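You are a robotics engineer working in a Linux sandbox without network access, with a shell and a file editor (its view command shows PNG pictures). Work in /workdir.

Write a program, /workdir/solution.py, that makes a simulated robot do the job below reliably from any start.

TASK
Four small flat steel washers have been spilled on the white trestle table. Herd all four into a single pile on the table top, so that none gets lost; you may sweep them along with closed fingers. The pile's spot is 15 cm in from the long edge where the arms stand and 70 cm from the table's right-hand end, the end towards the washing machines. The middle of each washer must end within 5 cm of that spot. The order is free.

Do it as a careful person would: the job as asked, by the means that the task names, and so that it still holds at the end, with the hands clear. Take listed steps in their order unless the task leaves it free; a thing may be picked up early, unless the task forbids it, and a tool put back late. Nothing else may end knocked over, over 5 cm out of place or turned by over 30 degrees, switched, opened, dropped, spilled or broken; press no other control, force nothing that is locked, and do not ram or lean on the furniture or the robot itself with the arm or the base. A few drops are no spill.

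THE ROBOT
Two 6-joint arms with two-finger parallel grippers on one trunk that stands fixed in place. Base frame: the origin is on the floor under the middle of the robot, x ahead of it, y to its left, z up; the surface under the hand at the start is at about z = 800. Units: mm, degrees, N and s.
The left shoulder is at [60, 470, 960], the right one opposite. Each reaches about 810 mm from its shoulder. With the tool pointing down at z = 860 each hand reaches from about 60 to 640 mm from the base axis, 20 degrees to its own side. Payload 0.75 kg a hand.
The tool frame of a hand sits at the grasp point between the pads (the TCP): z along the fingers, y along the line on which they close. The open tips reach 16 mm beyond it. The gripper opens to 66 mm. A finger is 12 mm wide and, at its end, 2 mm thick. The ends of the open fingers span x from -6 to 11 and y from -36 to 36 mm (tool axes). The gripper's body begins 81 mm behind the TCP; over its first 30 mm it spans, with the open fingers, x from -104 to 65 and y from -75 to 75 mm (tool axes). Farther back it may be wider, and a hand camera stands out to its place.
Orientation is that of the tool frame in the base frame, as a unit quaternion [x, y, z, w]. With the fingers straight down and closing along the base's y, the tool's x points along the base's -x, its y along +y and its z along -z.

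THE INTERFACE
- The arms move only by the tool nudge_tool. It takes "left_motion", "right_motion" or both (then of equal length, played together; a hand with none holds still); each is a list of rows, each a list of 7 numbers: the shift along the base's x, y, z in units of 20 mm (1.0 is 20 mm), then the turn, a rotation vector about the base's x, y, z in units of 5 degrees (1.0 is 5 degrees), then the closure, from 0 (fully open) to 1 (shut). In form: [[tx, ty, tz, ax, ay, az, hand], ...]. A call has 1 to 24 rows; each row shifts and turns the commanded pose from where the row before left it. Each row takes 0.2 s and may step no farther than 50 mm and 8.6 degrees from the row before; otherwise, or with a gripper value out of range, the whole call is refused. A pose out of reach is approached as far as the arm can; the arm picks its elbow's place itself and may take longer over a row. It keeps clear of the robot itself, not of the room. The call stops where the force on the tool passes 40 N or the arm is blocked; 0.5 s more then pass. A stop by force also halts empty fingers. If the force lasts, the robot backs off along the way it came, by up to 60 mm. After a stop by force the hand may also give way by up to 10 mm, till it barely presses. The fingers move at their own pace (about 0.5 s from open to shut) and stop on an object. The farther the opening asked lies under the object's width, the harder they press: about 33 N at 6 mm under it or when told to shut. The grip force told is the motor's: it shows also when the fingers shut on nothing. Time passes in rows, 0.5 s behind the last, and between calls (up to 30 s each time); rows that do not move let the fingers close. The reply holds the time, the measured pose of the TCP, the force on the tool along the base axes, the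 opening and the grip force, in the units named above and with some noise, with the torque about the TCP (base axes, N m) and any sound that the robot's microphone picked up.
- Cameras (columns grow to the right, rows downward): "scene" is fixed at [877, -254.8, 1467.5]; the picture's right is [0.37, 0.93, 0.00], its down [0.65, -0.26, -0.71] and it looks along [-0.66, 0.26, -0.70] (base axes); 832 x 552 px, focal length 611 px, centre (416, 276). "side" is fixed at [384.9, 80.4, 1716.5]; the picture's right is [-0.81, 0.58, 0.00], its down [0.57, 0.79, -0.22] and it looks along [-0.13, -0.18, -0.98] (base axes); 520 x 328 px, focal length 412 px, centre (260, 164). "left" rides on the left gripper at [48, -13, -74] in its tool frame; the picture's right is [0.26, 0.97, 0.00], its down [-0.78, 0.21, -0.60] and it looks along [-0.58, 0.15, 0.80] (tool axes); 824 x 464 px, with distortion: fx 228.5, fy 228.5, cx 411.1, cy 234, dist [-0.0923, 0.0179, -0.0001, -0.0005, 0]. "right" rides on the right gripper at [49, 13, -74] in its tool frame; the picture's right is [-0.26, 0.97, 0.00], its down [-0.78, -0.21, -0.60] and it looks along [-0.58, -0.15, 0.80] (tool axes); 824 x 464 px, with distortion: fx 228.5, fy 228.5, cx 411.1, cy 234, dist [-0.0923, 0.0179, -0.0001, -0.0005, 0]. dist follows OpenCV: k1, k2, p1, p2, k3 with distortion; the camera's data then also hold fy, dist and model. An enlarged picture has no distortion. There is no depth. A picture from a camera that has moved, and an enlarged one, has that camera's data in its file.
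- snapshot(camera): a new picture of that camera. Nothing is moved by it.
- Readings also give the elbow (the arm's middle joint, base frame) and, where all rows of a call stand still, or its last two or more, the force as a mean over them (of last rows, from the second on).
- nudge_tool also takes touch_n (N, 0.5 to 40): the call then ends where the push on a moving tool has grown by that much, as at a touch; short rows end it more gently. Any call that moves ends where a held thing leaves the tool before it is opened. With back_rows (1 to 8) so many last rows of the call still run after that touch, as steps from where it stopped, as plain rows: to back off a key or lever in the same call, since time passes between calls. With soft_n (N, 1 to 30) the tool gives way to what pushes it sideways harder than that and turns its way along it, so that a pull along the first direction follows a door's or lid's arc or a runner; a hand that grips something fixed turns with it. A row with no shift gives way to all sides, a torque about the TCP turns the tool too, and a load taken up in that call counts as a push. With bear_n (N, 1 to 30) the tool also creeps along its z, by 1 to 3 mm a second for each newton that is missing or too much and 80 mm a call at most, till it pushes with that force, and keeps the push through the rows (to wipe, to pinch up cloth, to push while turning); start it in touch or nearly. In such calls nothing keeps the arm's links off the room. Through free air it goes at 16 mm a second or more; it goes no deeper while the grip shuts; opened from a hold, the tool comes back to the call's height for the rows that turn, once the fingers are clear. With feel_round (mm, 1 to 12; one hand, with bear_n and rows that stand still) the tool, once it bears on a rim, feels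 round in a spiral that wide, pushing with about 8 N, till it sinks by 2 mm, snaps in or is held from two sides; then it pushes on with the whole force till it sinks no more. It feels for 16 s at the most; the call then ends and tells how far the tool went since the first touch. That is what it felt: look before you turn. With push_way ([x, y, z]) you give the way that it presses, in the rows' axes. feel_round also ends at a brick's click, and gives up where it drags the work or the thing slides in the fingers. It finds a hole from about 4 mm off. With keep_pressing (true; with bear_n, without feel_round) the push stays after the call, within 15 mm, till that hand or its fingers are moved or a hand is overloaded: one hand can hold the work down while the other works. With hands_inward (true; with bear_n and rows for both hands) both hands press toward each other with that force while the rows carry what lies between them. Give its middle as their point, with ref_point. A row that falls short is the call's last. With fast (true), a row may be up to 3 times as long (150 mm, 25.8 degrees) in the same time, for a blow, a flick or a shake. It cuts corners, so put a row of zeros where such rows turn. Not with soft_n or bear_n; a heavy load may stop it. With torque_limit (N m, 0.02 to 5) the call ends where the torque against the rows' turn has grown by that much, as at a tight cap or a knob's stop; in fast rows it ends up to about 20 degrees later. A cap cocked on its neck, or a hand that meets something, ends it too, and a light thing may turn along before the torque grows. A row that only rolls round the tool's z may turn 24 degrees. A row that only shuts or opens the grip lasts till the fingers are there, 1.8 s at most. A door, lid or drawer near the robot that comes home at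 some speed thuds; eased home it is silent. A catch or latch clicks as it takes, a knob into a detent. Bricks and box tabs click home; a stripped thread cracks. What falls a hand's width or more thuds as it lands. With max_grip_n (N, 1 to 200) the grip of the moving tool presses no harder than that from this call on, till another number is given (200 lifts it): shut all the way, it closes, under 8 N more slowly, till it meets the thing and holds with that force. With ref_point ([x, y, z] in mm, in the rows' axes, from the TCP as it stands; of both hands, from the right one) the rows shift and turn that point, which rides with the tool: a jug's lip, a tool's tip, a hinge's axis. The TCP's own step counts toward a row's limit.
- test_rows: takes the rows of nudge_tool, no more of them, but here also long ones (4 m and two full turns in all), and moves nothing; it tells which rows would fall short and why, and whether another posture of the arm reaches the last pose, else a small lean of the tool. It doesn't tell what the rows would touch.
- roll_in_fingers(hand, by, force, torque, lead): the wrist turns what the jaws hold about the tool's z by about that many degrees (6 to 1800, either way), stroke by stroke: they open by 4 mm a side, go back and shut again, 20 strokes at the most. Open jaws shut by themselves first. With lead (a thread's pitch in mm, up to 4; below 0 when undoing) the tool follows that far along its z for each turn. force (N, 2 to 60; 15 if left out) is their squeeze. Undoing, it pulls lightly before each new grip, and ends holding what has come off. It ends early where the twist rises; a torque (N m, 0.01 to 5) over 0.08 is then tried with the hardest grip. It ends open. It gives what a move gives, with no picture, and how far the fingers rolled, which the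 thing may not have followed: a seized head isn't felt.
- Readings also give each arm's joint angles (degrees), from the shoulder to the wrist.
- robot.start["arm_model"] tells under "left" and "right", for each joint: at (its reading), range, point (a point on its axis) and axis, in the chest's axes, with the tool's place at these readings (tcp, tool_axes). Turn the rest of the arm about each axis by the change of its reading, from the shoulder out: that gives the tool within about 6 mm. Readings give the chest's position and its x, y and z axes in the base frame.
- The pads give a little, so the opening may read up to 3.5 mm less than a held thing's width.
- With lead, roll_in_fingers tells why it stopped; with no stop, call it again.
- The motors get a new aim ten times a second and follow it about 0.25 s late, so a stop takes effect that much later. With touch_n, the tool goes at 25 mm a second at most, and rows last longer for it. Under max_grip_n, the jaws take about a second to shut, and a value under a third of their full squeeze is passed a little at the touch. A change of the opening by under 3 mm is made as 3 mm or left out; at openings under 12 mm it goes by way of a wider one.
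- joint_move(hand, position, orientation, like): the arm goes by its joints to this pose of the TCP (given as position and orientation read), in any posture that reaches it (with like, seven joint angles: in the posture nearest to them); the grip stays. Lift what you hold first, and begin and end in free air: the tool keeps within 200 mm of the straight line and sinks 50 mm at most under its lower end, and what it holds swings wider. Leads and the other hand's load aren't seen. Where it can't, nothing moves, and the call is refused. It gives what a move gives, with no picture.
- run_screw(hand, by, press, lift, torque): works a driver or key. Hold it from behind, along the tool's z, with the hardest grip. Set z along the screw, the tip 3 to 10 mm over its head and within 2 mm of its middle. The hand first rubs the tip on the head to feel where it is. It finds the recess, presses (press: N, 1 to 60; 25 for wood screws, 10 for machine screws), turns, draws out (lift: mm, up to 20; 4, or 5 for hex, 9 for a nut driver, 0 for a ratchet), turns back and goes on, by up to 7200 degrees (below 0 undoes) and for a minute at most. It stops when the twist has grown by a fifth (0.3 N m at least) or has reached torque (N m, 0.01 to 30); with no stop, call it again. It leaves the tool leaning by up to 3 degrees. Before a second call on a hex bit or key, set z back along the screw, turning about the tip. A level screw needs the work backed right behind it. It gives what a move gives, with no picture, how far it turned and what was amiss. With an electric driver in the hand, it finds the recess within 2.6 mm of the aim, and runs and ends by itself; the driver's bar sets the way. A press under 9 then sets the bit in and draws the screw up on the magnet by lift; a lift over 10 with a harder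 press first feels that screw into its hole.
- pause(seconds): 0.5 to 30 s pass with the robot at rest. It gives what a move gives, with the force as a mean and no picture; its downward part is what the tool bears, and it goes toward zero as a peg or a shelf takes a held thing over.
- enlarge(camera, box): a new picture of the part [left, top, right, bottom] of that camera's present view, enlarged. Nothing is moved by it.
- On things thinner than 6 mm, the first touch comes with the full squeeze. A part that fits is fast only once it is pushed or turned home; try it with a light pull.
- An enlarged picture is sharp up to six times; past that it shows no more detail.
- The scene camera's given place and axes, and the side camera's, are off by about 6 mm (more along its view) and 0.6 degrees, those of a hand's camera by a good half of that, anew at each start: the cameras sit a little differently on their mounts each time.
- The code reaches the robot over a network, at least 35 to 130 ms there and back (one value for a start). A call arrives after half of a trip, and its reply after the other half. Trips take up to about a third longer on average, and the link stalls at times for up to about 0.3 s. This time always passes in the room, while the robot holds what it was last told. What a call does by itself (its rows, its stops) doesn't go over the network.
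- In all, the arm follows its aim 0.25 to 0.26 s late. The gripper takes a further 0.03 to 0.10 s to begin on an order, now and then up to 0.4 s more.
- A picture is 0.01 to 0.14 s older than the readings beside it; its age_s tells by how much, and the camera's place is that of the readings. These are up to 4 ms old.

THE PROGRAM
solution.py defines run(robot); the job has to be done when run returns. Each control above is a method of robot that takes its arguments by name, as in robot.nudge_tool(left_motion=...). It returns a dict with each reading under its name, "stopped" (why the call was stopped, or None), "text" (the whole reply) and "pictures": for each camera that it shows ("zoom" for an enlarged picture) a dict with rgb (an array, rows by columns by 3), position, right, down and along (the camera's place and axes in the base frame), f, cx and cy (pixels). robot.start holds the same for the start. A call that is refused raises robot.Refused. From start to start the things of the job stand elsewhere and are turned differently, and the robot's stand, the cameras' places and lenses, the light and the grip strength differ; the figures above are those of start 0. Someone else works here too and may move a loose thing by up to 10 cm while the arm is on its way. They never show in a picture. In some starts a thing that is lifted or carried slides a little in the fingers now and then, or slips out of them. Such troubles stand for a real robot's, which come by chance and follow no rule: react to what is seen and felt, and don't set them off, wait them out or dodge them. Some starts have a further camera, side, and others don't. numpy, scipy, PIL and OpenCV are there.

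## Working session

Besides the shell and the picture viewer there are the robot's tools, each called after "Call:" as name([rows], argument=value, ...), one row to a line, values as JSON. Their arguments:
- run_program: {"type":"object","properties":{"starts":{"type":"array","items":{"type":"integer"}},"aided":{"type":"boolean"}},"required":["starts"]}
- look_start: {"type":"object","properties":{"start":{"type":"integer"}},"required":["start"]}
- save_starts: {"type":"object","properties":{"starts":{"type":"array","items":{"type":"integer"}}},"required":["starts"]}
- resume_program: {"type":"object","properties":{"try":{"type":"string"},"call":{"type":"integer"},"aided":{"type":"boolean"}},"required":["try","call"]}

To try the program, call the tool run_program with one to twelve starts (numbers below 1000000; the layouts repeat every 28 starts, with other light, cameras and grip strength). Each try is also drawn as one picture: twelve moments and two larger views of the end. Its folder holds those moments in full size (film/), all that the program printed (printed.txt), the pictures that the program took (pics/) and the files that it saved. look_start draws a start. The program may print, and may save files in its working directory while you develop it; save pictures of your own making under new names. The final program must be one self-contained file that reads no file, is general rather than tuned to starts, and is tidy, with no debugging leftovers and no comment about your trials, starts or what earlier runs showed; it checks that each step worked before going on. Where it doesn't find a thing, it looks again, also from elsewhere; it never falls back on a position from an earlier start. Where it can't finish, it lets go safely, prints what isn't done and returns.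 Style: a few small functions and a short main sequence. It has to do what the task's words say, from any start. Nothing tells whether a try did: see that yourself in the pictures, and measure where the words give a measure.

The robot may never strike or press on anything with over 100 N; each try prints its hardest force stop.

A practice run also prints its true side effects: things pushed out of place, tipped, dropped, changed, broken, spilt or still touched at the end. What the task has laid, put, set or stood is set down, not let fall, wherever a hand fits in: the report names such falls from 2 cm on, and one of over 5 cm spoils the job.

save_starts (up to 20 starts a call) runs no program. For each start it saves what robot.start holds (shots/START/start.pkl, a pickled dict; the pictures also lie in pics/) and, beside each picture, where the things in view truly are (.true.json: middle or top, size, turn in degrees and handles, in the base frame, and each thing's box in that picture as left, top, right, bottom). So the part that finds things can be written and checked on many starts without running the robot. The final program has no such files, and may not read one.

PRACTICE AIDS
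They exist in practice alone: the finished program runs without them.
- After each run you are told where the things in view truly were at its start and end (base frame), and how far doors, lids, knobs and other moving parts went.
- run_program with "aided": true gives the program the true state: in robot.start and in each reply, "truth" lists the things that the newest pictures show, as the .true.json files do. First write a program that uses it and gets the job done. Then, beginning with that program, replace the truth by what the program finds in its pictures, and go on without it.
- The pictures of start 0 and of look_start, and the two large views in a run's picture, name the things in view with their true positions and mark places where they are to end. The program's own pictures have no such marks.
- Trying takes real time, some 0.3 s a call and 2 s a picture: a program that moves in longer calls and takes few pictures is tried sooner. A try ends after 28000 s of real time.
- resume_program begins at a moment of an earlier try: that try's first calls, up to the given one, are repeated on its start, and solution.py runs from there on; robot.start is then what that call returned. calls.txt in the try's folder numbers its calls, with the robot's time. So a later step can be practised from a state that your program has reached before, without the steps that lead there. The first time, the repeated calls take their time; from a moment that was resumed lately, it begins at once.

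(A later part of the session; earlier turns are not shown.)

Call:
run_program(starts=[29,30,31,4,34,36,9,12,41,14,17,46], aided=true)

```text
start 29: the program ran to its end; ended at 253 s after 199 calls; force stops 0; side effects: none; picture: runs/010_start29/film.png
truly, at the start (base frame, mm): fender washer middle [268.0, 32.0, 801.0], turned 86.0 degrees; trestle table top [600.0, -25.0, 800.0], turned -90.0 degrees; fender washer middle [236.0, -157.0, 801.0], turned -162.0 degrees; fender washer middle [533.0, 13.0, 801.0], turned 106.0 degrees; fender washer middle [314.0, 137.0, 801.0], turned -171.0 degrees; magazine catch middle [574.0, -293.0, 830.0], slid to -0.0 (shut 0.0, open 4.0); radio tuning knob middle [333.0, -433.0, 856.0], turned to 0.0 degrees (shut 0.0, open 270.0); wax tin middle [566.0, 100.0, 814.0], turned -90.0 degrees; radio volume knob middle [331.0, -479.0, 856.0], turned to 0.0 degrees (shut 0.0, open 270.0); nailer magazine middle [642.0, -293.0, 842.0], slid to 0.1 (shut 0.0, open 70.0); oak sill middle [436.0, 400.0, 808.0], turned -90.0 degrees; radio middle [278.0, -530.0, 896.0], turned 88.0 degrees; door casing piece middle [681.0, -12.0, 807.0], turned -86.0 degrees; brad nailer middle [680.0, -365.0, 830.0], turned -90.0 degrees; nailer trigger middle [700.0, -378.0, 830.0], slid to -0.0 (shut 0.0, open 6.0); nailer nose middle [750.0, -269.0, 830.0], slid to -0.0 (shut 0.0, open 6.0)
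truly, at the end (base frame, mm): fender washer middle [351.0, -51.0, 801.0], turned 91.0 degrees; trestle table top [600.0, -25.0, 800.0], turned -90.0 degrees; fender washer middle [324.0, -59.0, 801.0], turned -167.0 degrees; fender washer middle [349.0, -24.0, 801.0], turned 103.0 degrees; fender washer middle [326.0, -32.0, 801.0], turned -174.0 degrees; radio tuning knob middle [333.0, -433.0, 856.0], turned to 0.0 degrees (shut 0.0, open 270.0); radio volume knob middle [331.0, -479.0, 856.0], turned to 0.0 degrees (shut 0.0, open 270.0); radio middle [278.0, -530.0, 896.0], turned 88.0 degrees; oak sill middle [436.0, 400.0, 808.0], turned -90.0 degrees; magazine catch middle [574.0, -293.0, 830.0], slid to -0.0 (shut 0.0, open 4.0); primed baseboard middle [596.0, 400.0, 808.0], turned -90.0 degrees; nailer magazine middle [642.0, -293.0, 842.0], slid to 0.1 (shut 0.0, open 70.0)
truly, parts that move: magazine catch slides from 0 (shut) to 4 (open) mm: -0 at the start, -0 to -0 on the way, -0 at the end; radio tuning knob turns from 0 (shut) to 270 (open) degrees: 0 at the start, 0 to 0 on the way, 0 at the end; radio volume knob turns from 0 (shut) to 270 (open) degrees: 0 at the start, 0 to 0 on the way, 0 at the end; nailer magazine slides from 0 (shut) to 70 (open) mm: 0.1 at the start, 0.1 to 0.1 on the way, 0.1 at the end; nailer trigger slides from 0 (shut) to 6 (open) mm: -0 at the start, -0 to -0 on the way, -0 at the end; nailer nose slides from 0 (shut) to 6 (open) mm: -0 at the start, -0 to -0 on the way, -0 at the end
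herd: no washer is seen near [257.  25.]
Done: all four washers lie in the pile.
RESULT [ 1. 28. 26. 30.] spot err [-7.  5.] laps 2 t 252.8 calls 132 pics 66

start 30: the program ran to its end; ended at 247 s after 194 calls; force stops 0; side effects: none; picture: runs/010_start30/film.png
truly, at the start (base frame, mm): fender washer middle [304.0, 151.0, 801.0], turned -112.0 degrees; trestle table top [600.0, 25.0, 800.0], turned -90.0 degrees; fender washer middle [348.0, -108.0, 801.0], turned -57.0 degrees; fender washer middle [547.0, 114.0, 801.0], turned -73.0 degrees; fender washer middle [431.0, 171.0, 801.0], turned -46.0 degrees; wax tin middle [627.0, 150.0, 814.0], turned -90.0 degrees; oak sill middle [497.0, 450.0, 808.0], turned -90.0 degrees; radio tuning knob middle [333.0, -383.0, 856.0], turned to 0.0 degrees (shut 0.0, open 270.0); magazine catch middle [574.0, -243.0, 830.0], slid to -0.0 (shut 0.0, open 4.0)
truly, at the end (base frame, mm): fender washer middle [335.0, 14.0, 801.0], turned -110.0 degrees; trestle table top [600.0, 25.0, 800.0], turned -90.0 degrees; fender washer middle [330.0, -12.0, 801.0], turned -67.0 degrees; fender washer middle [359.0, -5.0, 801.0], turned -73.0 degrees; fender washer middle [357.0, 20.0, 801.0], turned -53.0 degrees; radio middle [278.0, -480.0, 896.0], turned 88.0 degrees; radio tuning knob middle [333.0, -383.0, 856.0], turned to 0.0 degrees (shut 0.0, open 270.0); oak sill middle [497.0, 450.0, 808.0], turned -90.0 degrees; magazine catch middle [574.0, -243.0, 830.0], slid to -0.0 (shut 0.0, open 4.0); nailer magazine middle [642.0, -243.0, 842.0], slid to 0.1 (shut 0.0, open 70.0)
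truly, parts that move: radio tuning knob turns from 0 (shut) to 270 (open) degrees: 0 at the start, 0 to 0 on the way, 0 at the end; magazine catch slides from 0 (shut) to 4 (open) mm: -0 at the start, -0 to -0 on the way, -0 at the end; nailer magazine slides from 0 (shut) to 70 (open) mm: 0.1 at the start, 0.1 to 0.1 on the way, 0.1 at the end; nailer trigger slides from 0 (shut) to 6 (open) mm: -0 at the start, -0 to -0 on the way, -0 at the end; nailer nose slides from 0 (shut) to 6 (open) mm: -0 at the start, -0 to -0 on the way, -0 at the end; radio volume knob turns from 0 (shut) to 270 (open) degrees: 0 at the start, 0 to 0 on the way, 0 at the end; compressor fan turns from 0 (shut) to 360 (open) degrees: 0 at the start, 0 to 0 on the way, 0 at the end
Done: all four washers lie in the pile.
RESULT [21. 23. 10. 21.] spot err [-2.  5.] laps 1 t 247.2 calls 130 pics 63

start 31: the program ran to its end; ended at 194 s after 158 calls; force stops 0; side effects: none; picture: runs/010_start31/film.png
truly, at the start (base frame, mm): fender washer middle [238.0, 41.0, 801.0], turned 136.0 degrees; trestle table top [600.0, -75.0, 800.0], turned -90.0 degrees; fender washer middle [249.0, -141.0, 801.0], turned -94.0 degrees; fender washer middle [478.0, -99.0, 801.0], turned -58.0 degrees; fender washer middle [282.0, 184.0, 801.0], turned -78.0 degrees; wax tin middle [557.0, 50.0, 814.0], turned -90.0 degrees; radio tuning knob middle [333.0, -483.0, 856.0], turned to 0.0 degrees (shut 0.0, open 270.0); oak sill middle [427.0, 350.0, 808.0], turned -90.0 degrees; magazine catch middle [574.0, -343.0, 830.0], slid to -0.0 (shut 0.0, open 4.0); radio volume knob middle [331.0, -529.0, 856.0], turned to 0.0 degrees (shut 0.0, open 270.0); nailer magazine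 middle [642.0, -343.0, 842.0], slid to 0.1 (shut 0.0, open 70.0)
truly, at the end (base frame, mm): fender washer middle [344.0, -94.0, 801.0], turned 135.0 degrees; trestle table top [600.0, -75.0, 800.0], turned -90.0 degrees; fender washer middle [332.0, -120.0, 801.0], turned -89.0 degrees; fender washer middle [368.0, -86.0, 801.0], turned -59.0 degrees; fender washer middle [358.0, -113.0, 801.0], turned -79.0 degrees; radio tuning knob middle [333.0, -483.0, 856.0], turned to 0.0 degrees (shut 0.0, open 270.0); radio volume knob middle [331.0, -529.0, 856.0], turned to 0.0 degrees (shut 0.0, open 270.0); radio middle [278.0, -580.0, 896.0], turned 88.0 degrees; oak sill middle [427.0, 350.0, 808.0], turned -90.0 degrees; primed baseboard middle [587.0, 350.0, 808.0], turned -90.0 degrees; nailer magazine middle [642.0, -343.0, 842.0], slid to 0.1 (shut 0.0, open 70.0)
truly, parts that move: radio tuning knob turns from 0 (shut) to 270 (open) degrees: 0 at the start, 0 to 0 on the way, 0 at the end; magazine catch slides from 0 (shut) to 4 (open) mm: -0 at the start, -0 to -0 on the way, -0 at the end; radio volume knob turns from 0 (shut) to 270 (open) degrees: 0 at the start, 0 to 0 on the way, 0 at the end; nailer magazine slides from 0 (shut) to 70 (open) mm: 0.1 at the start, 0.1 to 0.1 on the way, 0.1 at the end; nailer nose slides from 0 (shut) to 6 (open) mm: -0 at the start, -0 to -0 on the way, -0 at the end; compressor fan turns from 0 (shut) to 360 (open) degrees: 0 at the start, 0 to 0 on the way, 0 at the end
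Done: all four washers lie in the pile.
RESULT [ 8. 27. 23. 15.] spot err [6. 3.] laps 1 t 193.9 calls 104 pics 53

start 4: the program ran to its end; ended at 238 s after 188 calls; force stops 0; side effects: none; picture: runs/010_start4/film.png
truly, at the start (base frame, mm): fender washer middle [234.0, 70.0, 801.0], turned -16.0 degrees; trestle table top [600.0, -25.0, 800.0], turned -90.0 degrees; fender washer middle [277.0, -305.0, 801.0], turned -9.0 degrees; fender washer middle [439.0, -40.0, 801.0], turned -126.0 degrees; fender washer middle [414.0, 113.0, 801.0], turned 48.0 degrees; radio tuning knob middle [333.0, -433.0, 856.0], turned to 0.0 degrees (shut 0.0, open 270.0); wax tin middle [553.0, 100.0, 814.0], turned -90.0 degrees; magazine catch middle [574.0, -293.0, 830.0], slid to -0.0 (shut 0.0, open 4.0); radio volume knob middle [331.0, -479.0, 856.0], turned to 0.0 degrees (shut 0.0, open 270.0); nailer magazine middle [642.0, -293.0, 842.0], slid to 0.1 (shut 0.0, open 70.0); radio middle [278.0, -530.0, 896.0], turned 88.0 degrees; oak sill middle [423.0, 400.0, 808.0], turned -90.0 degrees; door casing piece middle [668.0, -12.0, 807.0], turned -86.0 degrees; brad nailer middle [680.0, -365.0, 830.0], turned -90.0 degrees; nailer trigger middle [700.0, -378.0, 830.0], slid to -0.0 (shut 0.0, open 6.0); nailer nose middle [750.0, -269.0, 830.0], slid to -0.0 (shut 0.0, open 6.0)
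truly, at the end (base frame, mm): fender washer middle [338.0, -35.0, 801.0], turned -15.0 degrees; trestle table top [600.0, -25.0, 800.0], turned -90.0 degrees; fender washer middle [333.0, -62.0, 801.0], turned -14.0 degrees; fender washer middle [362.0, -33.0, 801.0], turned -128.0 degrees; fender washer middle [362.0, -58.0, 801.0], turned 45.0 degrees; radio tuning knob middle [333.0, -433.0, 856.0], turned to 0.0 degrees (shut 0.0, open 270.0); radio middle [278.0, -530.0, 896.0], turned 88.0 degrees; oak sill middle [423.0, 400.0, 808.0], turned -90.0 degrees; primed baseboard middle [583.0, 400.0, 808.0], turned -90.0 degrees; magazine catch middle [574.0, -293.0, 830.0], slid to -0.0 (shut 0.0, open 4.0); nailer magazine middle [642.0, -293.0, 842.0], slid to 0.1 (shut 0.0, open 70.0)
truly, parts that move: radio tuning knob turns from 0 (shut) to 270 (open) degrees: 0 at the start, 0 to 0 on the way, 0 at the end; magazine catch slides from 0 (shut) to 4 (open) mm: -0 at the start, -0 to -0 on the way, -0 at the end; radio volume knob turns from 0 (shut) to 270 (open) degrees: 0 at the start, 0 to 0 on the way, 0 at the end; nailer magazine slides from 0 (shut) to 70 (open) mm: 0.1 at the start, 0.1 to 0.1 on the way, 0.1 at the end; nailer trigger slides from 0 (shut) to 6 (open) mm: -0 at the start, -0 to -0 on the way, -0 at the end; nailer nose slides from 0 (shut) to 6 (open) mm: -0 at the start, -0 to -0 on the way, -0 at the end; compressor fan turns from 0 (shut) to 360 (open) degrees: 0 at the start, 0 to 0 on the way, 0 at the end
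herd: no washer is seen near [232.  69.]
Done: all four washers lie in the pile.
RESULT [19. 21. 21. 14.] spot err [0. 5.] laps 2 t 237.4 calls 123 pics 64

start 34: the program ran to its end; ended at 259 s after 197 calls; force stops 0; side effects: none; picture: runs/010_start34/film.png
truly, at the start (base frame, mm): fender washer middle [265.0, 110.0, 801.0], turned 179.0 degrees; trestle table top [600.0, 25.0, 800.0], turned -90.0 degrees; fender washer middle [311.0, -142.0, 801.0], turned -126.0 degrees; fender washer middle [449.0, 19.0, 801.0], turned 115.0 degrees; fender washer middle [427.0, 152.0, 801.0], turned -34.0 degrees; radio tuning knob middle [333.0, -383.0, 856.0], turned to 0.0 degrees (shut 0.0, open 270.0); wax tin middle [536.0, 150.0, 814.0], turned -90.0 degrees; magazine catch middle [574.0, -243.0, 830.0], slid to -0.0 (shut 0.0, open 4.0); radio volume knob middle [331.0, -429.0, 856.0], turned to 0.0 degrees (shut 0.0, open 270.0); nailer magazine middle [642.0, -243.0, 842.0], slid to 0.1 (shut 0.0, open 70.0); oak sill middle [406.0, 450.0, 808.0], turned -90.0 degrees; radio middle [278.0, -480.0, 896.0], turned 88.0 degrees; door casing piece middle [651.0, 38.0, 807.0], turned -86.0 degrees
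truly, at the end (base frame, mm): fender washer middle [341.0, 21.0, 801.0], turned -179.0 degrees; trestle table top [600.0, 25.0, 800.0], turned -90.0 degrees; fender washer middle [361.0, -11.0, 801.0], turned -123.0 degrees; fender washer middle [332.0, 0.0, 801.0], turned 94.0 degrees; fender washer middle [361.0, 15.0, 801.0], turned -35.0 degrees; radio middle [278.0, -480.0, 896.0], turned 88.0 degrees; radio tuning knob middle [333.0, -383.0, 856.0], turned to 0.0 degrees (shut 0.0, open 270.0); oak sill middle [406.0, 450.0, 808.0], turned -90.0 degrees; primed baseboard middle [566.0, 450.0, 808.0], turned -90.0 degrees; magazine catch middle [574.0, -243.0, 830.0], slid to -0.0 (shut 0.0, open 4.0); wax tin middle [536.0, 150.0, 814.0], turned -90.0 degrees; nailer magazine middle [642.0, -243.0, 842.0], slid to 0.1 (shut 0.0, open 70.0)
truly, parts that move: radio tuning knob turns from 0 (shut) to 270 (open) degrees: 0 at the start, 0 to 0 on the way, 0 at the end; magazine catch slides from 0 (shut) to 4 (open) mm: -0 at the start, -0 to -0 on the way, -0 at the end; radio volume knob turns from 0 (shut) to 270 (open) degrees: 0 at the start, 0 to 0 on the way, 0 at the end; nailer magazine slides from 0 (shut) to 70 (open) mm: 0.1 at the start, 0.1 to 0.1 on the way, 0.1 at the end; nailer trigger slides from 0 (shut) to 6 (open) mm: -0 at the start, -0 to -0 on the way, -0 at the end; nailer nose slides from 0 (shut) to 6 (open) mm: -0 at the start, -0 to -0 on the way, -0 at the end; compressor fan turns from 0 (shut) to 360 (open) degrees: 0 at the start, 0 to 0 on the way, 0 at the end
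herd: no washer is seen near [448.  10.]
Done: all four washers lie in the pile.
RESULT [23. 16. 18. 19.] spot err [4. 3.] laps 2 t 258.6 calls 131 pics 65

start 36: the program ran to its end; ended at 303 s after 223 calls; force stops 0; side effects: none; picture: runs/010_start36/film.png
truly, at the start (base frame, mm): fender washer middle [297.0, 196.0, 801.0], turned 133.0 degrees; trestle table top [600.0, 25.0, 800.0], turned -90.0 degrees; fender washer middle [278.0, -169.0, 801.0], turned 122.0 degrees; fender washer middle [389.0, 112.0, 801.0], turned -82.0 degrees; fender washer middle [329.0, 211.0, 801.0], turned -126.0 degrees; oak sill middle [387.0, 450.0, 808.0], turned -90.0 degrees; wax tin middle [517.0, 150.0, 814.0], turned -90.0 degrees; radio tuning knob middle [333.0, -383.0, 856.0], turned to 0.0 degrees (shut 0.0, open 270.0); primed baseboard middle [547.0, 450.0, 808.0], turned -90.0 degrees; magazine catch middle [574.0, -243.0, 830.0], slid to -0.0 (shut 0.0, open 4.0); door casing piece middle [632.0, 38.0, 807.0], turned -86.0 degrees; radio volume knob middle [331.0, -429.0, 856.0], turned to 0.0 degrees (shut 0.0, open 270.0)
truly, at the end (base frame, mm): fender washer middle [339.0, 11.0, 801.0], turned 130.0 degrees; trestle table top [600.0, 25.0, 800.0], turned -90.0 degrees; fender washer middle [368.0, -13.0, 801.0], turned 127.0 degrees; fender washer middle [366.0, 16.0, 801.0], turned -98.0 degrees; fender washer middle [340.0, -11.0, 801.0], turned -128.0 degrees; radio middle [278.0, -480.0, 896.0], turned 88.0 degrees; radio tuning knob middle [333.0, -383.0, 856.0], turned to 0.0 degrees (shut 0.0, open 270.0); radio volume knob middle [331.0, -429.0, 856.0], turned to 0.0 degrees (shut 0.0, open 270.0);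 oak sill middle [387.0, 450.0, 808.0], turned -90.0 degrees; primed baseboard middle [547.0, 450.0, 808.0], turned -90.0 degrees; magazine catch middle [574.0, -243.0, 830.0], slid to -0.0 (shut 0.0, open 4.0); wax tin middle [517.0, 150.0, 814.0], turned -90.0 degrees; nailer magazine middle [642.0, -243.0, 842.0], slid to 0.1 (shut 0.0, open 70.0)
truly, parts that move: radio tuning knob turns from 0 (shut) to 270 (open) degrees: 0 at the start, 0 to 0 on the way, 0 at the end; magazine catch slides from 0 (shut) to 4 (open) mm: -0 at the start, -0 to -0 on the way, -0 at the end; radio volume knob turns from 0 (shut) to 270 (open) degrees: 0 at the start, 0 to 0 on the way, 0 at the end; nailer magazine slides from 0 (shut) to 70 (open) mm: 0.1 at the start, 0.1 to 0.1 on the way, 0.1 at the end; nailer trigger slides from 0 (shut) to 6 (open) mm: -0 at the start, -0 to -0 on the way, -0 at the end; nailer nose slides from 0 (shut) to 6 (open) mm: -0 at the start, -0 to -0 on the way, -0 at the end; compressor fan turns from 0 (shut) to 360 (open) degrees: 0 at the start, 0 to 0 on the way, 0 at the end
herd: no washer is seen near [ 281. -170.]
Done: all four washers lie in the pile.
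RESULT [16. 22. 23. 15.] spot err [4. 4.] laps 2 t 302.4 calls 148 pics 74

start 9: the program ran to its end; ended at 202 s after 164 calls; force stops 0; side effects: none; picture: runs/010_start9/film.png
truly, at the start (base frame, mm): fender washer middle [318.0, 67.0, 801.0], turned -90.0 degrees; trestle table top [600.0, -75.0, 800.0], turned -90.0 degrees; fender washer middle [278.0, -271.0, 801.0], turned 74.0 degrees; fender washer middle [386.0, -17.0, 801.0], turned -124.0 degrees; fender washer middle [351.0, 111.0, 801.0], turned -23.0 degrees; wax tin middle [558.0, 50.0, 814.0], turned -90.0 degrees; oak sill middle [428.0, 350.0, 808.0], turned -90.0 degrees; radio tuning knob middle [333.0, -483.0, 856.0], turned to 0.0 degrees (shut 0.0, open 270.0); magazine catch middle [574.0, -343.0, 830.0], slid to -0.0 (shut 0.0, open 4.0); primed baseboard middle [588.0, 350.0, 808.0], turned -90.0 degrees; radio volume knob middle [331.0, -529.0, 856.0], turned to 0.0 degrees (shut 0.0, open 270.0); nailer magazine middle [642.0, -343.0, 842.0], slid to 0.1 (shut 0.0, open 70.0)
truly, at the end (base frame, mm): fender washer middle [339.0, -91.0, 801.0], turned -86.0 degrees; trestle table top [600.0, -75.0, 800.0], turned -90.0 degrees; fender washer middle [332.0, -118.0, 801.0], turned 73.0 degrees; fender washer middle [363.0, -94.0, 801.0], turned -127.0 degrees; fender washer middle [359.0, -118.0, 801.0], turned -20.0 degrees; radio tuning knob middle [333.0, -483.0, 856.0], turned to 0.0 degrees (shut 0.0, open 270.0); radio volume knob middle [331.0, -529.0, 856.0], turned to 0.0 degrees (shut 0.0, open 270.0); radio middle [278.0, -580.0, 896.0], turned 88.0 degrees; oak sill middle [428.0, 350.0, 808.0], turned -90.0 degrees; primed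 baseboard middle [588.0, 350.0, 808.0], turned -90.0 degrees; nailer magazine middle [642.0, -343.0, 842.0], slid to 0.1 (shut 0.0, open 70.0)
truly, parts that move: radio tuning knob turns from 0 (shut) to 270 (open) degrees: 0 at the start, 0 to 0 on the way, 0 at the end; magazine catch slides from 0 (shut) to 4 (open) mm: -0 at the start, -0 to -0 on the way, -0 at the end; radio volume knob turns from 0 (shut) to 270 (open) degrees: 0 at the start, 0 to 0 on the way, 0 at the end; nailer magazine slides from 0 (shut) to 70 (open) mm: 0.1 at the start, 0.1 to 0.1 on the way, 0.1 at the end; nailer nose slides from 0 (shut) to 6 (open) mm: -0 at the start, -0 to -0 on the way, -0 at the end; nailer trigger slides from 0 (shut) to 6 (open) mm: -0 at the start, -0 to -0 on the way, -0 at the end; compressor fan turns from 0 (shut) to 360 (open) degrees: 0 at the start, 0 to 0 on the way, 0 at the end
herd: the washer got out from under the fingertip
Done: all four washers lie in the pile.
RESULT [14. 25. 14. 20.] spot err [ 1. -3.] laps 1 t 201.9 calls 108 pics 55

start 12: the program ran to its end; ended at 169 s after 142 calls; force stops 0; side effects: none; picture: runs/010_start12/film.png
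truly, at the start (base frame, mm): fender washer middle [251.0, 75.0, 801.0], turned -70.0 degrees; trestle table top [600.0, -25.0, 800.0], turned -90.0 degrees; fender washer middle [254.0, -43.0, 801.0], turned 180.0 degrees; fender washer middle [426.0, 29.0, 801.0], turned 174.0 degrees; fender washer middle [291.0, 99.0, 801.0], turned 46.0 degrees; wax tin middle [524.0, 100.0, 814.0], turned -90.0 degrees; oak sill middle [394.0, 400.0, 808.0], turned -90.0 degrees; primed baseboard middle [554.0, 400.0, 808.0], turned -90.0 degrees; magazine catch middle [574.0, -293.0, 830.0], slid to -0.0 (shut 0.0, open 4.0); door casing piece middle [639.0, -12.0, 807.0], turned -86.0 degrees; radio tuning knob middle [333.0, -433.0, 856.0], turned to 0.0 degrees (shut 0.0, open 270.0); nailer magazine middle [642.0, -293.0, 842.0], slid to 0.1 (shut 0.0, open 70.0); radio volume knob middle [331.0, -479.0, 856.0], turned to 0.0 degrees (shut 0.0, open 270.0)
truly, at the end (base frame, mm): fender washer middle [343.0, -62.0, 801.0], turned -71.0 degrees; trestle table top [600.0, -25.0, 800.0], turned -90.0 degrees; fender washer middle [332.0, -37.0, 801.0], turned 173.0 degrees; fender washer middle [362.0, -37.0, 801.0], turned 172.0 degrees; fender washer middle [364.0, -61.0, 801.0], turned 44.0 degrees; radio tuning knob middle [333.0, -433.0, 856.0], turned to 0.0 degrees (shut 0.0, open 270.0); radio volume knob middle [331.0, -479.0, 856.0], turned to 0.0 degrees (shut 0.0, open 270.0); radio middle [278.0, -530.0, 896.0], turned 88.0 degrees; oak sill middle [394.0, 400.0, 808.0], turned -90.0 degrees; primed baseboard middle [554.0, 400.0, 808.0], turned -90.0 degrees; magazine catch middle [574.0, -293.0, 830.0], slid to -0.0 (shut 0.0, open 4.0); nailer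 magazine middle [642.0, -293.0, 842.0], slid to 0.1 (shut 0.0, open 70.0); wax tin middle [524.0, 100.0, 814.0], turned -90.0 degrees
truly, parts that move: magazine catch slides from 0 (shut) to 4 (open) mm: -0 at the start, -0 to -0 on the way, -0 at the end; radio tuning knob turns from 0 (shut) to 270 (open) degrees: 0 at the start, 0 to 0 on the way, 0 at the end; nailer magazine slides from 0 (shut) to 70 (open) mm: 0.1 at the start, 0.1 to 0.1 on the way, 0.1 at the end; radio volume knob turns from 0 (shut) to 270 (open) degrees: 0 at the start, 0 to 0 on the way, 0 at the end; nailer trigger slides from 0 (shut) to 6 (open) mm: -0 at the start, -0 to -0 on the way, -0 at the end; nailer nose slides from 0 (shut) to 6 (open) mm: -0 at the start, -0 to -0 on the way, -0 at the end; compressor fan turns from 0 (shut) to 360 (open) degrees: 0 at the start, 0 to 0 on the way, 0 at the end
herd: the washer got out from under the fingertip
Done: all four washers lie in the pile.
RESULT [14. 22. 18. 18.] spot err [2. 1.] laps 1 t 169.0 calls 91 pics 50

start 41: the program ran to its end; ended at 259 s after 197 calls; force stops 0; side effects: none; picture: runs/010_start41/film.png
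truly, at the start (base frame, mm): fender washer middle [297.0, 67.0, 801.0], turned 157.0 degrees; trestle table top [600.0, -25.0, 800.0], turned -90.0 degrees; fender washer middle [249.0, -64.0, 801.0], turned -14.0 degrees; fender washer middle [475.0, 13.0, 801.0], turned 95.0 degrees; fender washer middle [353.0, 190.0, 801.0], turned -24.0 degrees; magazine catch middle [574.0, -293.0, 830.0], slid to -0.0 (shut 0.0, open 4.0); wax tin middle [573.0, 100.0, 814.0], turned -90.0 degrees; oak sill middle [443.0, 400.0, 808.0], turned -90.0 degrees; radio tuning knob middle [333.0, -433.0, 856.0], turned to 0.0 degrees (shut 0.0, open 270.0); nailer magazine middle [642.0, -293.0, 842.0], slid to 0.1 (shut 0.0, open 70.0); radio volume knob middle [331.0, -479.0, 856.0], turned to 0.0 degrees (shut 0.0, open 270.0); primed baseboard middle [603.0, 400.0, 808.0], turned -90.0 degrees; door casing piece middle [688.0, -12.0, 807.0], turned -86.0 degrees; radio middle [278.0, -530.0, 896.0], turned 88.0 degrees; brad nailer middle [680.0, -365.0, 830.0], turned -90.0 degrees; nailer nose middle [750.0, -269.0, 830.0], slid to -0.0 (shut 0.0, open 6.0)
truly, at the end (base frame, mm): fender washer middle [342.0, -34.0, 801.0], turned 156.0 degrees; trestle table top [600.0, -25.0, 800.0], turned -90.0 degrees; fender washer middle [338.0, -60.0, 801.0], turned -17.0 degrees; fender washer middle [366.0, -28.0, 801.0], turned 106.0 degrees; fender washer middle [365.0, -52.0, 801.0], turned -23.0 degrees; radio tuning knob middle [333.0, -433.0, 856.0], turned to 0.0 degrees (shut 0.0, open 270.0); radio middle [278.0, -530.0, 896.0], turned 88.0 degrees; oak sill middle [443.0, 400.0, 808.0], turned -90.0 degrees; magazine catch middle [574.0, -293.0, 830.0], slid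 to -0.0 (shut 0.0, open 4.0); primed baseboard middle [603.0, 400.0, 808.0], turned -90.0 degrees; nailer magazine middle [642.0, -293.0, 842.0], slid to 0.1 (shut 0.0, open 70.0)
truly, parts that move: magazine catch slides from 0 (shut) to 4 (open) mm: -0 at the start, -0 to -0 on the way, -0 at the end; radio tuning knob turns from 0 (shut) to 270 (open) degrees: 0 at the start, 0 to 0 on the way, 0 at the end; nailer magazine slides from 0 (shut) to 70 (open) mm: 0.1 at the start, 0.1 to 0.1 on the way, 0.1 at the end; radio volume knob turns from 0 (shut) to 270 (open) degrees: 0 at the start, 0 to 0 on the way, 0 at the end; nailer nose slides from 0 (shut) to 6 (open) mm: -0 at the start, -0 to -0 on the way, -0 at the end; compressor fan turns from 0 (shut) to 360 (open) degrees: 0 at the start, 0 to 0 on the way, 0 at the end
herd: no washer is seen near [512. -68.]
herd: the washer got out from under the fingertip
Done: all four washers lie in the pile.
RESULT [18. 16. 27. 15.] spot err [7. 5.] laps 2 t 258.7 calls 131 pics 65

start 14: the program ran to its end; ended at 477 s after 356 calls; force stops 0; side effects: none; picture: runs/010_start14/film.png
truly, at the start (base frame, mm): fender washer middle [335.0, 80.0, 801.0], turned -126.0 degrees; trestle table top [600.0, -25.0, 800.0], turned -90.0 degrees; fender washer middle [304.0, -322.0, 801.0], turned 115.0 degrees; fender washer middle [477.0, -55.0, 801.0], turned 89.0 degrees; fender washer middle [430.0, 224.0, 801.0], turned -141.0 degrees; radio tuning knob middle [333.0, -433.0, 856.0], turned to 0.0 degrees (shut 0.0, open 270.0); magazine catch middle [574.0, -293.0, 830.0], slid to -0.0 (shut 0.0, open 4.0); radio volume knob middle [331.0, -479.0, 856.0], turned to 0.0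 degrees (shut 0.0, open 270.0); nailer magazine middle [642.0, -293.0, 842.0], slid to 0.1 (shut 0.0, open 70.0); radio middle [278.0, -530.0, 896.0], turned 88.0 degrees; brad nailer middle [680.0, -365.0, 830.0], turned -90.0 degrees; nailer trigger middle [700.0, -378.0, 830.0], slid to -0.0 (shut 0.0, open 6.0); nailer nose middle [750.0, -269.0, 830.0], slid to -0.0 (shut 0.0, open 6.0)
truly, at the end (base frame, mm): fender washer middle [335.0, -28.0, 801.0], turned -121.0 degrees; trestle table top [600.0, -25.0, 800.0], turned -90.0 degrees; fender washer middle [327.0, -56.0, 801.0], turned 117.0 degrees; fender washer middle [359.0, -56.0, 801.0], turned 86.0 degrees; fender washer middle [355.0, -33.0, 801.0], turned -141.0 degrees; radio tuning knob middle [333.0, -433.0, 856.0], turned to 0.0 degrees (shut 0.0, open 270.0); radio volume knob middle [331.0, -479.0, 856.0], turned to 0.0 degrees (shut 0.0, open 270.0); radio middle [278.0, -530.0, 896.0], turned 88.0 degrees; oak sill middle [514.0, 400.0, 808.0], turned -90.0 degrees; magazine catch middle [574.0, -293.0, 830.0], slid to -0.0 (shut 0.0, open 4.0); nailer magazine middle [642.0, -293.0, 842.0], slid to 0.1 (shut 0.0, open 70.0)
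truly, parts that move: radio tuning knob turns from 0 (shut) to 270 (open) degrees: 0 at the start, 0 to 0 on the way, 0 at the end; magazine catch slides from 0 (shut) to 4 (open) mm: -0 at the start, -0 to -0 on the way, -0 at the end; radio volume knob turns from 0 (shut) to 270 (open) degrees: 0 at the start, 0 to 0 on the way, 0 at the end; nailer magazine slides from 0 (shut) to 70 (open) mm: 0.1 at the start, 0.1 to 0.1 on the way, 0.1 at the end; nailer trigger slides from 0 (shut) to 6 (open) mm: -0 at the start, -0 to -0 on the way, -0 at the end; nailer nose slides from 0 (shut) to 6 (open) mm: -0 at the start, -0 to -0 on the way, -0 at the end; compressor fan turns from 0 (shut) to 360 (open) degrees: 0 at the start, 0 to 0 on the way, 0 at the end
herd: no washer is seen near [470. -54.]
herd: no washer is seen near [ 273. -306.]
herd: no washer is seen near [568. -68.]
herd: no washer is seen near [ 281. -302.]
herd: no washer is seen near [567. -70.]
herd: no washer is seen near [ 292. -289.]
herd: no washer is seen near [579. -77.]
herd: no washer is seen near [ 290. -311.]
herd: no washer is seen near [337.   5.]
herd: no washer is seen near [559. -67.]
Done: all four washers lie in the pile.
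RESULT [27. 24. 11. 18.] spot err [-8.  2.] laps 5 t 477.0 calls 246 pics 109

start 17: the program ran to its end; ended at 218 s after 176 calls; force stops 0; side effects: none; picture: runs/010_start17/film.png
truly, at the start (base frame, mm): fender washer middle [236.0, 76.0, 801.0], turned -35.0 degrees; trestle table top [600.0, -25.0, 800.0], turned -90.0 degrees; fender washer middle [363.0, -227.0, 801.0], turned -119.0 degrees; fender washer middle [487.0, 13.0, 801.0], turned 1.0 degrees; fender washer middle [470.0, 165.0, 801.0], turned -81.0 degrees; wax tin middle [637.0, 100.0, 814.0], turned -90.0 degrees; radio tuning knob middle [333.0, -433.0, 856.0], turned to 0.0 degrees (shut 0.0, open 270.0); oak sill middle [507.0, 400.0, 808.0], turned -90.0 degrees; magazine catch middle [574.0, -293.0, 830.0], slid to -0.0 (shut 0.0, open 4.0); radio volume knob middle [331.0, -479.0, 856.0], turned to 0.0 degrees (shut 0.0, open 270.0); nailer magazine middle [642.0, -293.0, 842.0], slid to 0.1 (shut 0.0, open 70.0); radio middle [278.0, -530.0, 896.0], turned 88.0 degrees; primed baseboard middle [667.0, 400.0, 808.0], turned -90.0 degrees; door casing piece middle [752.0, -12.0, 807.0], turned -86.0 degrees; brad nailer middle [680.0, -365.0, 830.0], turned -90.0 degrees; nailer trigger middle [700.0, -378.0, 830.0], slid to -0.0 (shut 0.0, open 6.0)
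truly, at the end (base frame, mm): fender washer middle [335.0, -86.0, 801.0], turned -34.0 degrees; trestle table top [600.0, -25.0, 800.0], turned -90.0 degrees; fender washer middle [341.0, -50.0, 801.0], turned -118.0 degrees; fender washer middle [356.0, -76.0, 801.0], turned 11.0 degrees; fender washer middle [372.0, -59.0, 801.0], turned -78.0 degrees; radio tuning knob middle [333.0, -433.0, 856.0], turned to 0.0 degrees (shut 0.0, open 270.0); radio middle [278.0, -530.0, 896.0], turned 88.0 degrees; oak sill middle [507.0, 400.0, 808.0], turned -90.0 degrees; magazine catch middle [574.0, -293.0, 830.0], slid to -0.0 (shut 0.0, open 4.0); nailer magazine middle [642.0, -293.0, 842.0], slid to 0.1 (shut 0.0, open 70.0)
truly, parts that move: radio tuning knob turns from 0 (shut) to 270 (open) degrees: 0 at the start, 0 to 0 on the way, 0 at the end; magazine catch slides from 0 (shut) to 4 (open) mm: -0 at the start, -0 to -0 on the way, -0 at the end; radio volume knob turns from 0 (shut) to 270 (open) degrees: 0 at the start, 0 to 0 on the way, 0 at the end; nailer magazine slides from 0 (shut) to 70 (open) mm: 0.1 at the start, 0.1 to 0.1 on the way, 0.1 at the end; nailer trigger slides from 0 (shut) to 6 (open) mm: -0 at the start, -0 to -0 on the way, -0 at the end; nailer nose slides from 0 (shut) to 6 (open) mm: -0 at the start, -0 to -0 on the way, -0 at the end; compressor fan turns from 0 (shut) to 360 (open) degrees: 0 at the start, 0 to 0 on the way, 0 at the end
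Done: all four washers lie in the pile.
RESULT [39.  9. 27. 24.] spot err [ 5. -6.] laps 1 t 217.7 calls 116 pics 59

start 46: the program ran to its end; ended at 193 s after 163 calls; force stops 0; side effects: none; picture: runs/010_start46/film.png
truly, at the start (base frame, mm): fender washer middle [295.0, 83.0, 801.0], turned -101.0 degrees; trestle table top [600.0, -25.0, 800.0], turned -90.0 degrees; fender washer middle [254.0, -216.0, 801.0], turned 130.0 degrees; fender washer middle [393.0, 62.0, 801.0], turned -46.0 degrees; fender washer middle [360.0, 151.0, 801.0], turned 1.0 degrees; wax tin middle [543.0, 100.0, 814.0], turned -90.0 degrees; oak sill middle [413.0, 400.0, 808.0], turned -90.0 degrees; magazine catch middle [574.0, -293.0, 830.0], slid to -0.0 (shut 0.0, open 4.0); radio tuning knob middle [333.0, -433.0, 856.0], turned to 0.0 degrees (shut 0.0, open 270.0); nailer magazine middle [642.0, -293.0, 842.0], slid to 0.1 (shut 0.0, open 70.0); radio volume knob middle [331.0, -479.0, 856.0], turned to 0.0 degrees (shut 0.0, open 270.0); door casing piece middle [658.0, -12.0, 807.0], turned -86.0 degrees; primed baseboard middle [573.0, 400.0, 808.0], turned -90.0 degrees; radio middle [278.0, -530.0, 896.0], turned 88.0 degrees
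truly, at the end (base frame, mm): fender washer middle [341.0, -43.0, 801.0], turned -102.0 degrees; trestle table top [600.0, -25.0, 800.0], turned -90.0 degrees; fender washer middle [372.0, -66.0, 801.0], turned 128.0 degrees; fender washer middle [365.0, -38.0, 801.0], turned -52.0 degrees; fender washer middle [344.0, -65.0, 801.0], turned 1.0 degrees; radio tuning knob middle [333.0, -433.0, 856.0], turned to 0.0 degrees (shut 0.0, open 270.0); radio volume knob middle [331.0, -479.0, 856.0], turned to 0.0 degrees (shut 0.0, open 270.0); radio middle [278.0, -530.0, 896.0], turned 88.0 degrees; oak sill middle [413.0, 400.0, 808.0], turned -90.0 degrees; magazine catch middle [574.0, -293.0, 830.0], slid to -0.0 (shut 0.0, open 4.0); primed baseboard middle [573.0, 400.0, 808.0], turned -90.0 degrees; nailer magazine middle [642.0, -293.0, 842.0], slid to 0.1 (shut 0.0, open 70.0)
truly, parts that move: magazine catch slides from 0 (shut) to 4 (open) mm: -0 at the start, -0 to -0 on the way, -0 at the end; radio tuning knob turns from 0 (shut) to 270 (open) degrees: 0 at the start, 0 to 0 on the way, 0 at the end; nailer magazine slides from 0 (shut) to 70 (open) mm: 0.1 at the start, 0.1 to 0.1 on the way, 0.1 at the end; radio volume knob turns from 0 (shut) to 270 (open) degrees: 0 at the start, 0 to 0 on the way, 0 at the end; nailer trigger slides from 0 (shut) to 6 (open) mm: -0 at the start, -0 to -0 on the way, -0 at the end; nailer nose slides from 0 (shut) to 6 (open) mm: -0 at the start, -0 to -0 on the way, -0 at the end; compressor fan turns from 0 (shut) to 360 (open) degrees: 0 at the start, 0 to 0 on the way, 0 at the end
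Done: all four washers lie in the pile.
RESULT [11. 27. 19. 16.] spot err [6. 2.] laps 1 t 192.9 calls 108 pics 54
```

```bash
cd /workdir; grep -v '^    ' runs/010_start14/out.txt | grep -v slide | cut -c1-220; echo; grep -B3 -A1 'found \[\] ' runs/010_start14/out.txt | cut -c1-160 | sed -n 6,22p; for s in 29 4 34 36 41 9 12; do echo $s; grep -v '^    ' runs/010_start$s/out.txt | grep -B1 'found \[\] ' | cut -c1-200; done
```

```text
SPOT [341.65 -47.59] [600.0, -25.0, 800.0]
STRAYS [[468.0, -42.0], [420.0, 240.0], [335.0, 91.0], [273.0, -306.0]] true [[335.0, 80.0], [304.0, -322.0], [477.0, -55.0], [430.0, 224.0]]
12 herd/pin right tip [469.  -41.1 883.2] found [[469.51, -54.4, 13.67, 0.87]] true [[477.0, -55.0, 28.0]]
13 herd/pin right tip [469.5 -55.6 836.7] found [] true [[470.0, -113.0, 28.0]]
14 count_pile right tip [346.7 -51.7 856.8] found [] true []
15 herd/pin right tip [331.4  89.6 881.8] found [[329.42, 75.31, 10.5, 0.74]] true [[335.0, 80.0, 22.0]]
16 herd/pin right tip [329.8  76.3 836.4] found [[331.42, 74.31, 10.05, 0.77]] true [[335.0, 80.0, 22.0]]
17 herd/pin right tip [332.1  77.3 799.7] found [[336.09, 74.26, 10.05, 0.0]] true [[336.0, 82.0, 22.0]]
22 count_pile right tip [349.5 -47.2 867.1] found [[325.65, -39.32, 10.81, 0.84]] true [[333.0, -37.0, 22.0]]
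23 herd/pin right tip [ 269.5 -310.   882.4] found [] true [[304.0, -322.0, 34.0]]
24 count_pile right tip [346.7 -48.1 864.7] found [[325.84, -39.55, 10.78, 0.85]] true [[333.0, -37.0, 22.0]]
25 herd/pin left tip [420.7 239.8 883.8] found [[429.23, 232.25, 10.6, 0.95]] true [[430.0, 224.0, 22.0]]
26 herd/pin left tip [428.2 233.5 832.8] found [[430.73, 229.75, 10.75, 0.95]] true [[430.0, 224.0, 22.0]]
27 herd/pin left tip [435.1 226.8 800.7] found [[434.11, 226.85, 10.75, 0.0]] true [[432.0, 223.0, 22.0]]
31 herd/pin right tip [362.   15.2 885.9] found [[350.4, 7.68, 11.01, 0.82], [324.53, -37.18, 11.01, 0.87]] true [[333.0, -37.0, 22.0], [359.0, 9.0, 22.0]]
32 herd/pin right tip [352.8   8.7 828.5] found [[352.9, 5.18, 10.75, 0.78]] true [[333.0, -37.0, 22.0], [359.0, 9.0, 22.0]]
33 herd/pin right tip [353.7   9.7 799.4] found [[358.17, 4.69, 10.75, 0.0]] true [[360.0, 10.0, 22.0]]
34 herd/pin right tip [355.9   5.2 861.6] found [[351.4, 5.18, 10.75, 0.78]] true [[333.0, -37.0, 22.0], [359.0, 8.0, 22.0]]
35 herd/pin right tip [356.6   3.3 799.6] found [[359.09, 4.29, 10.75, 0.0]] true [[360.0, 9.0, 22.0]]
40 count_pile right tip [352.1 -45.7 864.5] found [[348.22, -40.52, 10.07, 0.77], [325.88, -39.5, 10.42, 0.82]] true [[333.0, -37.0, 22.0], [355.0, -38.0, 22.0]]
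STRAYS [[455.0, -114.0], [281.0, -302.0], [568.0, -68.0]] true [[333.0, -37.0], [304.0, -322.0], [467.0, -136.0], [355.0, -38.0]]
49 herd/pin right tip [ 451.8 -114.2  883.8] found [[457.7, -133.4, 13.42, 0.93]] true [[467.0, -136.0, 28.0]]
50 herd/pin right tip [ 459.7 -132.5  834.9] found [[461.2, -137.9, 13.55, 0.91]] true [[467.0, -136.0, 28.0]]
51 herd/pin right tip [ 462.7 -136.6  799.8] found [[465.71, -140.57, 13.55, 0.0]] true [[468.0, -135.0, 28.0]]
57 count_pile right tip [350.7 -47.5 860.3] found [[346.65, -36.09, 10.05, 0.66], [349.65, -58.59, 12.85, 0.85], [325.65, -39.59, 10.4, 0.77]] true [[333.0, -37.0, 22.0], [359.0, -56.0, 28.0], [354.0, -33.0, 22.0]]
58 herd/pin right tip [566.4 -68.8 885.6] found [] true []
59 count_pile right tip [349.  -51.2 854.4] found [[347.15, -36.59, 10.05, 0.7], [349.65, -59.09, 13.55, 0.82], [326.15, -40.09, 10.4, 0.81]] true [[333.0, -37.0, 22.0], [359.0, -56.0, 28.0], [354.0, -33.0, 22.0]]
60 herd/pin right tip [ 277.6 -308.7  881.2] found [] true [[304.0, -322.0, 34.0]]
61 count_pile right tip [351.3 -47.4 862.6] found [[346.15, -36.09, 10.05, 0.64], [349.65, -58.59, 12.85, 0.8], [325.65, -39.59, 10.4, 0.77]] true [[333.0, -37.0, 22.0], [359.0, -56.0, 28.0], [354.0, -33.0, 22.0]]
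STRAYS [[292.0, -289.0], [567.0, -70.0]] true [[333.0, -37.0], [304.0, -322.0], [359.0, -56.0], [354.0, -33.0]]
70 herd/pin right tip [561.2 -72.8 884.9] found [] true []
71 count_pile right tip [346.9 -51.7 853.1] found [[346.65, -36.59, 10.05, 0.67], [349.65, -59.09, 12.85, 0.84], [326.15, -40.09, 10.05, 0.79]] true [[333.0, -37.0, 22.0], [359.0, -56.0, 28.0], [354.0, -33.0, 22.0]]
72 herd/pin right tip [ 285.6 -292.5  883.8] found [] true [[304.0, -322.0, 34.0]]
73 count_pile right tip [348.2 -44.6 861.5] found [[346.15, -36.09, 10.05, 0.62], [348.65, -58.09, 13.2, 0.81], [325.15, -40.09, 10.4, 0.72]] true [[333.0, -37.0, 22.0], [359.0, -56.0, 28.0], [354.0, -33.0, 22.0]]
STRAYS [[294.0, -327.0], [579.0, -77.0]] true [[333.0, -37.0], [304.0, -322.0], [359.0, -56.0], [354.0, -33.0]]
82 herd/pin right tip [576.6 -77.3 877.1] found [] true []
83 count_pile right tip [346.  -50.9 856. ] found [[346.15, -36.09, 10.05, 0.63], [349.65, -59.09, 13.2, 0.82], [325.65, -40.09, 10.4, 0.79]] true [[333.0, -37.0, 22.0], [359.0, -56.0, 28.0], [354.0, -33.0, 22.0]]
84 herd/pin right tip [ 289.3 -331.9  881.9] found [[290.07, -310.58, 16.26, 0.95]] true [[304.0, -322.0, 34.0]]
85 herd/pin right tip [ 291.1 -310.9  837.5] found [] true [[304.0, -322.0, 34.0]]
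86 count_pile right tip [351.6 -43.7 864.3] found [[346.14, -36.0, 10.07, 0.59], [349.19, -57.82, 13.62, 0.82], [325.34, -39.55, 10.42, 0.75]] true [[333.0, -37.0, 22.0], [359.0, -56.0, 28.0], [354.0, -33.0, 22.0]]
STRAYS [[281.0, -302.0], [337.0, 5.0], [559.0, -67.0]] true [[333.0, -37.0], [304.0, -322.0], [359.0, -56.0], [354.0, -33.0]]
95 herd/pin right tip [335.7   5.5 884.2] found [[341.73, -32.26, 10.21, 0.69], [322.15, -36.87, 10.21, 0.8], [346.33, -54.14, 13.03, 0.83]] true [[333.0, -37.0, 22.0], [359.0, -56.0, 28.0], [354.0, -33.0, 22.0]]
96 count_pile right tip [350.2 -48.9 860.9] found [[346.65, -36.59, 10.05, 0.68], [349.15, -58.59, 13.2, 0.84], [325.65, -40.09, 10.4, 0.78]] true [[333.0, -37.0, 22.0], [359.0, -56.0, 28.0], [354.0, -33.0, 22.0]]
97 herd/pin right tip [560.7 -67.4 886.6] found [] true []
98 count_pile right tip [348.2 -51.7 855.5] found [[346.65, -36.59, 10.05, 0.64], [349.15, -59.09, 13.2, 0.86], [325.65, -40.09, 10.4, 0.77]] true [[333.0, -37.0, 22.0], [359.0, -56.0, 28.0], [354.0, -33.0, 22.0]]
99 herd/pin right tip [ 276.9 -302.5  882.9] found [[280.93, -321.14, 15.79, 0.85]] true [[304.0, -322.0, 34.0]]
100 herd/pin right tip [ 282.1 -320.3  839. ] found [[282.93, -324.64, 15.3, 0.91]] true [[304.0, -322.0, 34.0]]
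101 herd/pin right tip [ 284.3 -325.9  796.5] found [[289.76, -333.4, 15.3, 0.0]] true [[304.0, -322.0, 34.0]]
108 count_pile right tip [348.4 -49.1 859. ] found [[349.15, -58.09, 13.55, 0.8], [348.15, -35.59, 10.05, 0.62], [328.15, -31.09, 10.05, 0.82], [319.65, -58.09, 16.0, 0.74]] true [[335.0, -28.0, 22.0], [327.0, -56.0, 34.
RESULT [27. 24. 11. 18.] spot err [-8.  2.] laps 5 t 477.0 calls 246 pics 109

--
    count_pile/travel right [ 342.  -48. 1035.] err [2.1 0.4 4.1] lean [-0.26 -0.08] F [11. 20.  6.]
    count_pile right [350. -48. 860.] err [-8.6 -3.4 21. ] lean [-0.21 -0.02] F [-1. -2.  5.]
    count_pile right [350. -48. 860.] err [-2.9 -4.1 -3.2] lean [-0.19  0.01] F [-10. -15.   1.]
14 count_pile right tip [346.7 -51.7 856.8] found [] true []
    herd/pin/travel/rise right [347. -52. 880.] err [  0.7  -2.  -17.6] lean [-0.19  0.02] F [-4. -5. -8.]
--
    herd/pin/travel/rise right [ 350.  -47. 1035.] err [1.2 0.8 2.2] lean [-0.24 -0.08] F [ 3.  6. -3.]
    herd/pin/travel right [ 273. -306. 1035.] err [ 2.3  0.7 20.2] lean [-0.22 -0.03] F [8. 8. 4.]
    herd/pin right [ 273. -306.  880.] err [-3.5 -3.9  2.4] lean [0.51 0.16] F [-12.  -6.  -1.]
23 herd/pin right tip [ 269.5 -310.   882.4] found [] true [[304.0, -322.0, 34.0]]
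    count_pile/travel/rise right [ 269. -310. 1035.] err [ 0.9  3.2 -4.8] lean [-0.18  0.01] F [7. 5. 1.]
--
    herd/pin/travel/rise right [ 351.  -48. 1035.] err [5.5 7.3 3. ] lean [-0.24 -0.08] F [ -0.  -2. -10.]
    herd/pin/travel right [ 568.  -68. 1035.] err [-2.3 -0.2 14.4] lean [-0.56 -0.27] F [-16. -12.  -6.]
    herd/pin right [568. -68. 880.] err [-1.5 -1.3  5.6] lean [-0.42 -0.21] F [4. 5. 6.]
58 herd/pin right tip [566.4 -68.8 885.6] found [] true []
29
12 herd/pin right tip [244.7  27.9 882.6] found [[257.0, 24.74, 11.37, 0.88]] true [[268.0, 32.0, 22.0]]
13 herd/pin right tip [255.3  27.1 835.8] found [] true [[273.0, -26.0, 22.0]]
14 count_pile right tip [349.4 -48.1 857.9] found [] true []
4
20 herd/pin right tip [239.9  73.8 884.2] found [[231.58, 69.27, 10.98, 0.76]] true [[234.0, 70.0, 22.0]]
21 herd/pin right tip [231.4  68.7 835.8] found [] true [[279.0, 36.0, 22.0]]
34
13 herd/pin right tip [448.5   7.8 833.8] found [[448.01, 9.73, 13.9, 0.86]] true [[449.0, 19.0, 28.0]]
14 herd/pin right tip [447.9   7.6 796.9] found [] true []
15 herd/pin right tip [452.9  11.8 869.9] found [] true []
16 count_pile right tip [357.1   0.5 854.8] found [] true [[382.0, -45.0, 28.0]]
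36
24 herd/pin right tip [ 283.1 -179.1  892.3] found [[280.97, -169.8, 17.49, 0.8]] true [[278.0, -169.0, 34.0]]
25 herd/pin right tip [ 281.7 -168.   832.6] found [] true [[275.0, -225.0, 34.0]]
41
27 count_pile right tip [367.  -43.4 860.3] found [[360.76, -40.04, 13.2, 0.79], [344.76, -67.54, 16.35, 0.79]] true [[340.0, -57.0, 34.0], [358.0, -30.0, 28.0]]
28 herd/pin right tip [511.8 -69.  883.8] found [] true []
--
46 herd/slide right tip [389.3 -89.5 800.7] found [[389.26, -82.49, 11.1, 0.0]] true [[387.0, -76.0, 22.0]]
47 herd/slide right tip [368.8 -64.1 800.7] found [] true [[367.0, -51.0, 22.0]]
9
52 herd/slide right tip [ 387.6 -137.9  801.3] found [[386.1, -139.38, 11.1, 0.0]] true [[387.0, -141.0, 22.0]]
53 herd/slide right tip [ 359.8 -113.8  801.2] found [] true [[363.0, -94.0, 28.0], [361.0, -118.0, 22.0]]
12
25 herd/slide right tip [378.8 -23.1 802.7] found [[379.79, -21.58, 14.25, 0.0]] true [[380.0, -21.0, 28.0]]
26 herd/slide right tip [363.6 -37.4 802.6] found [] true [[365.0, -36.0, 28.0]]
```

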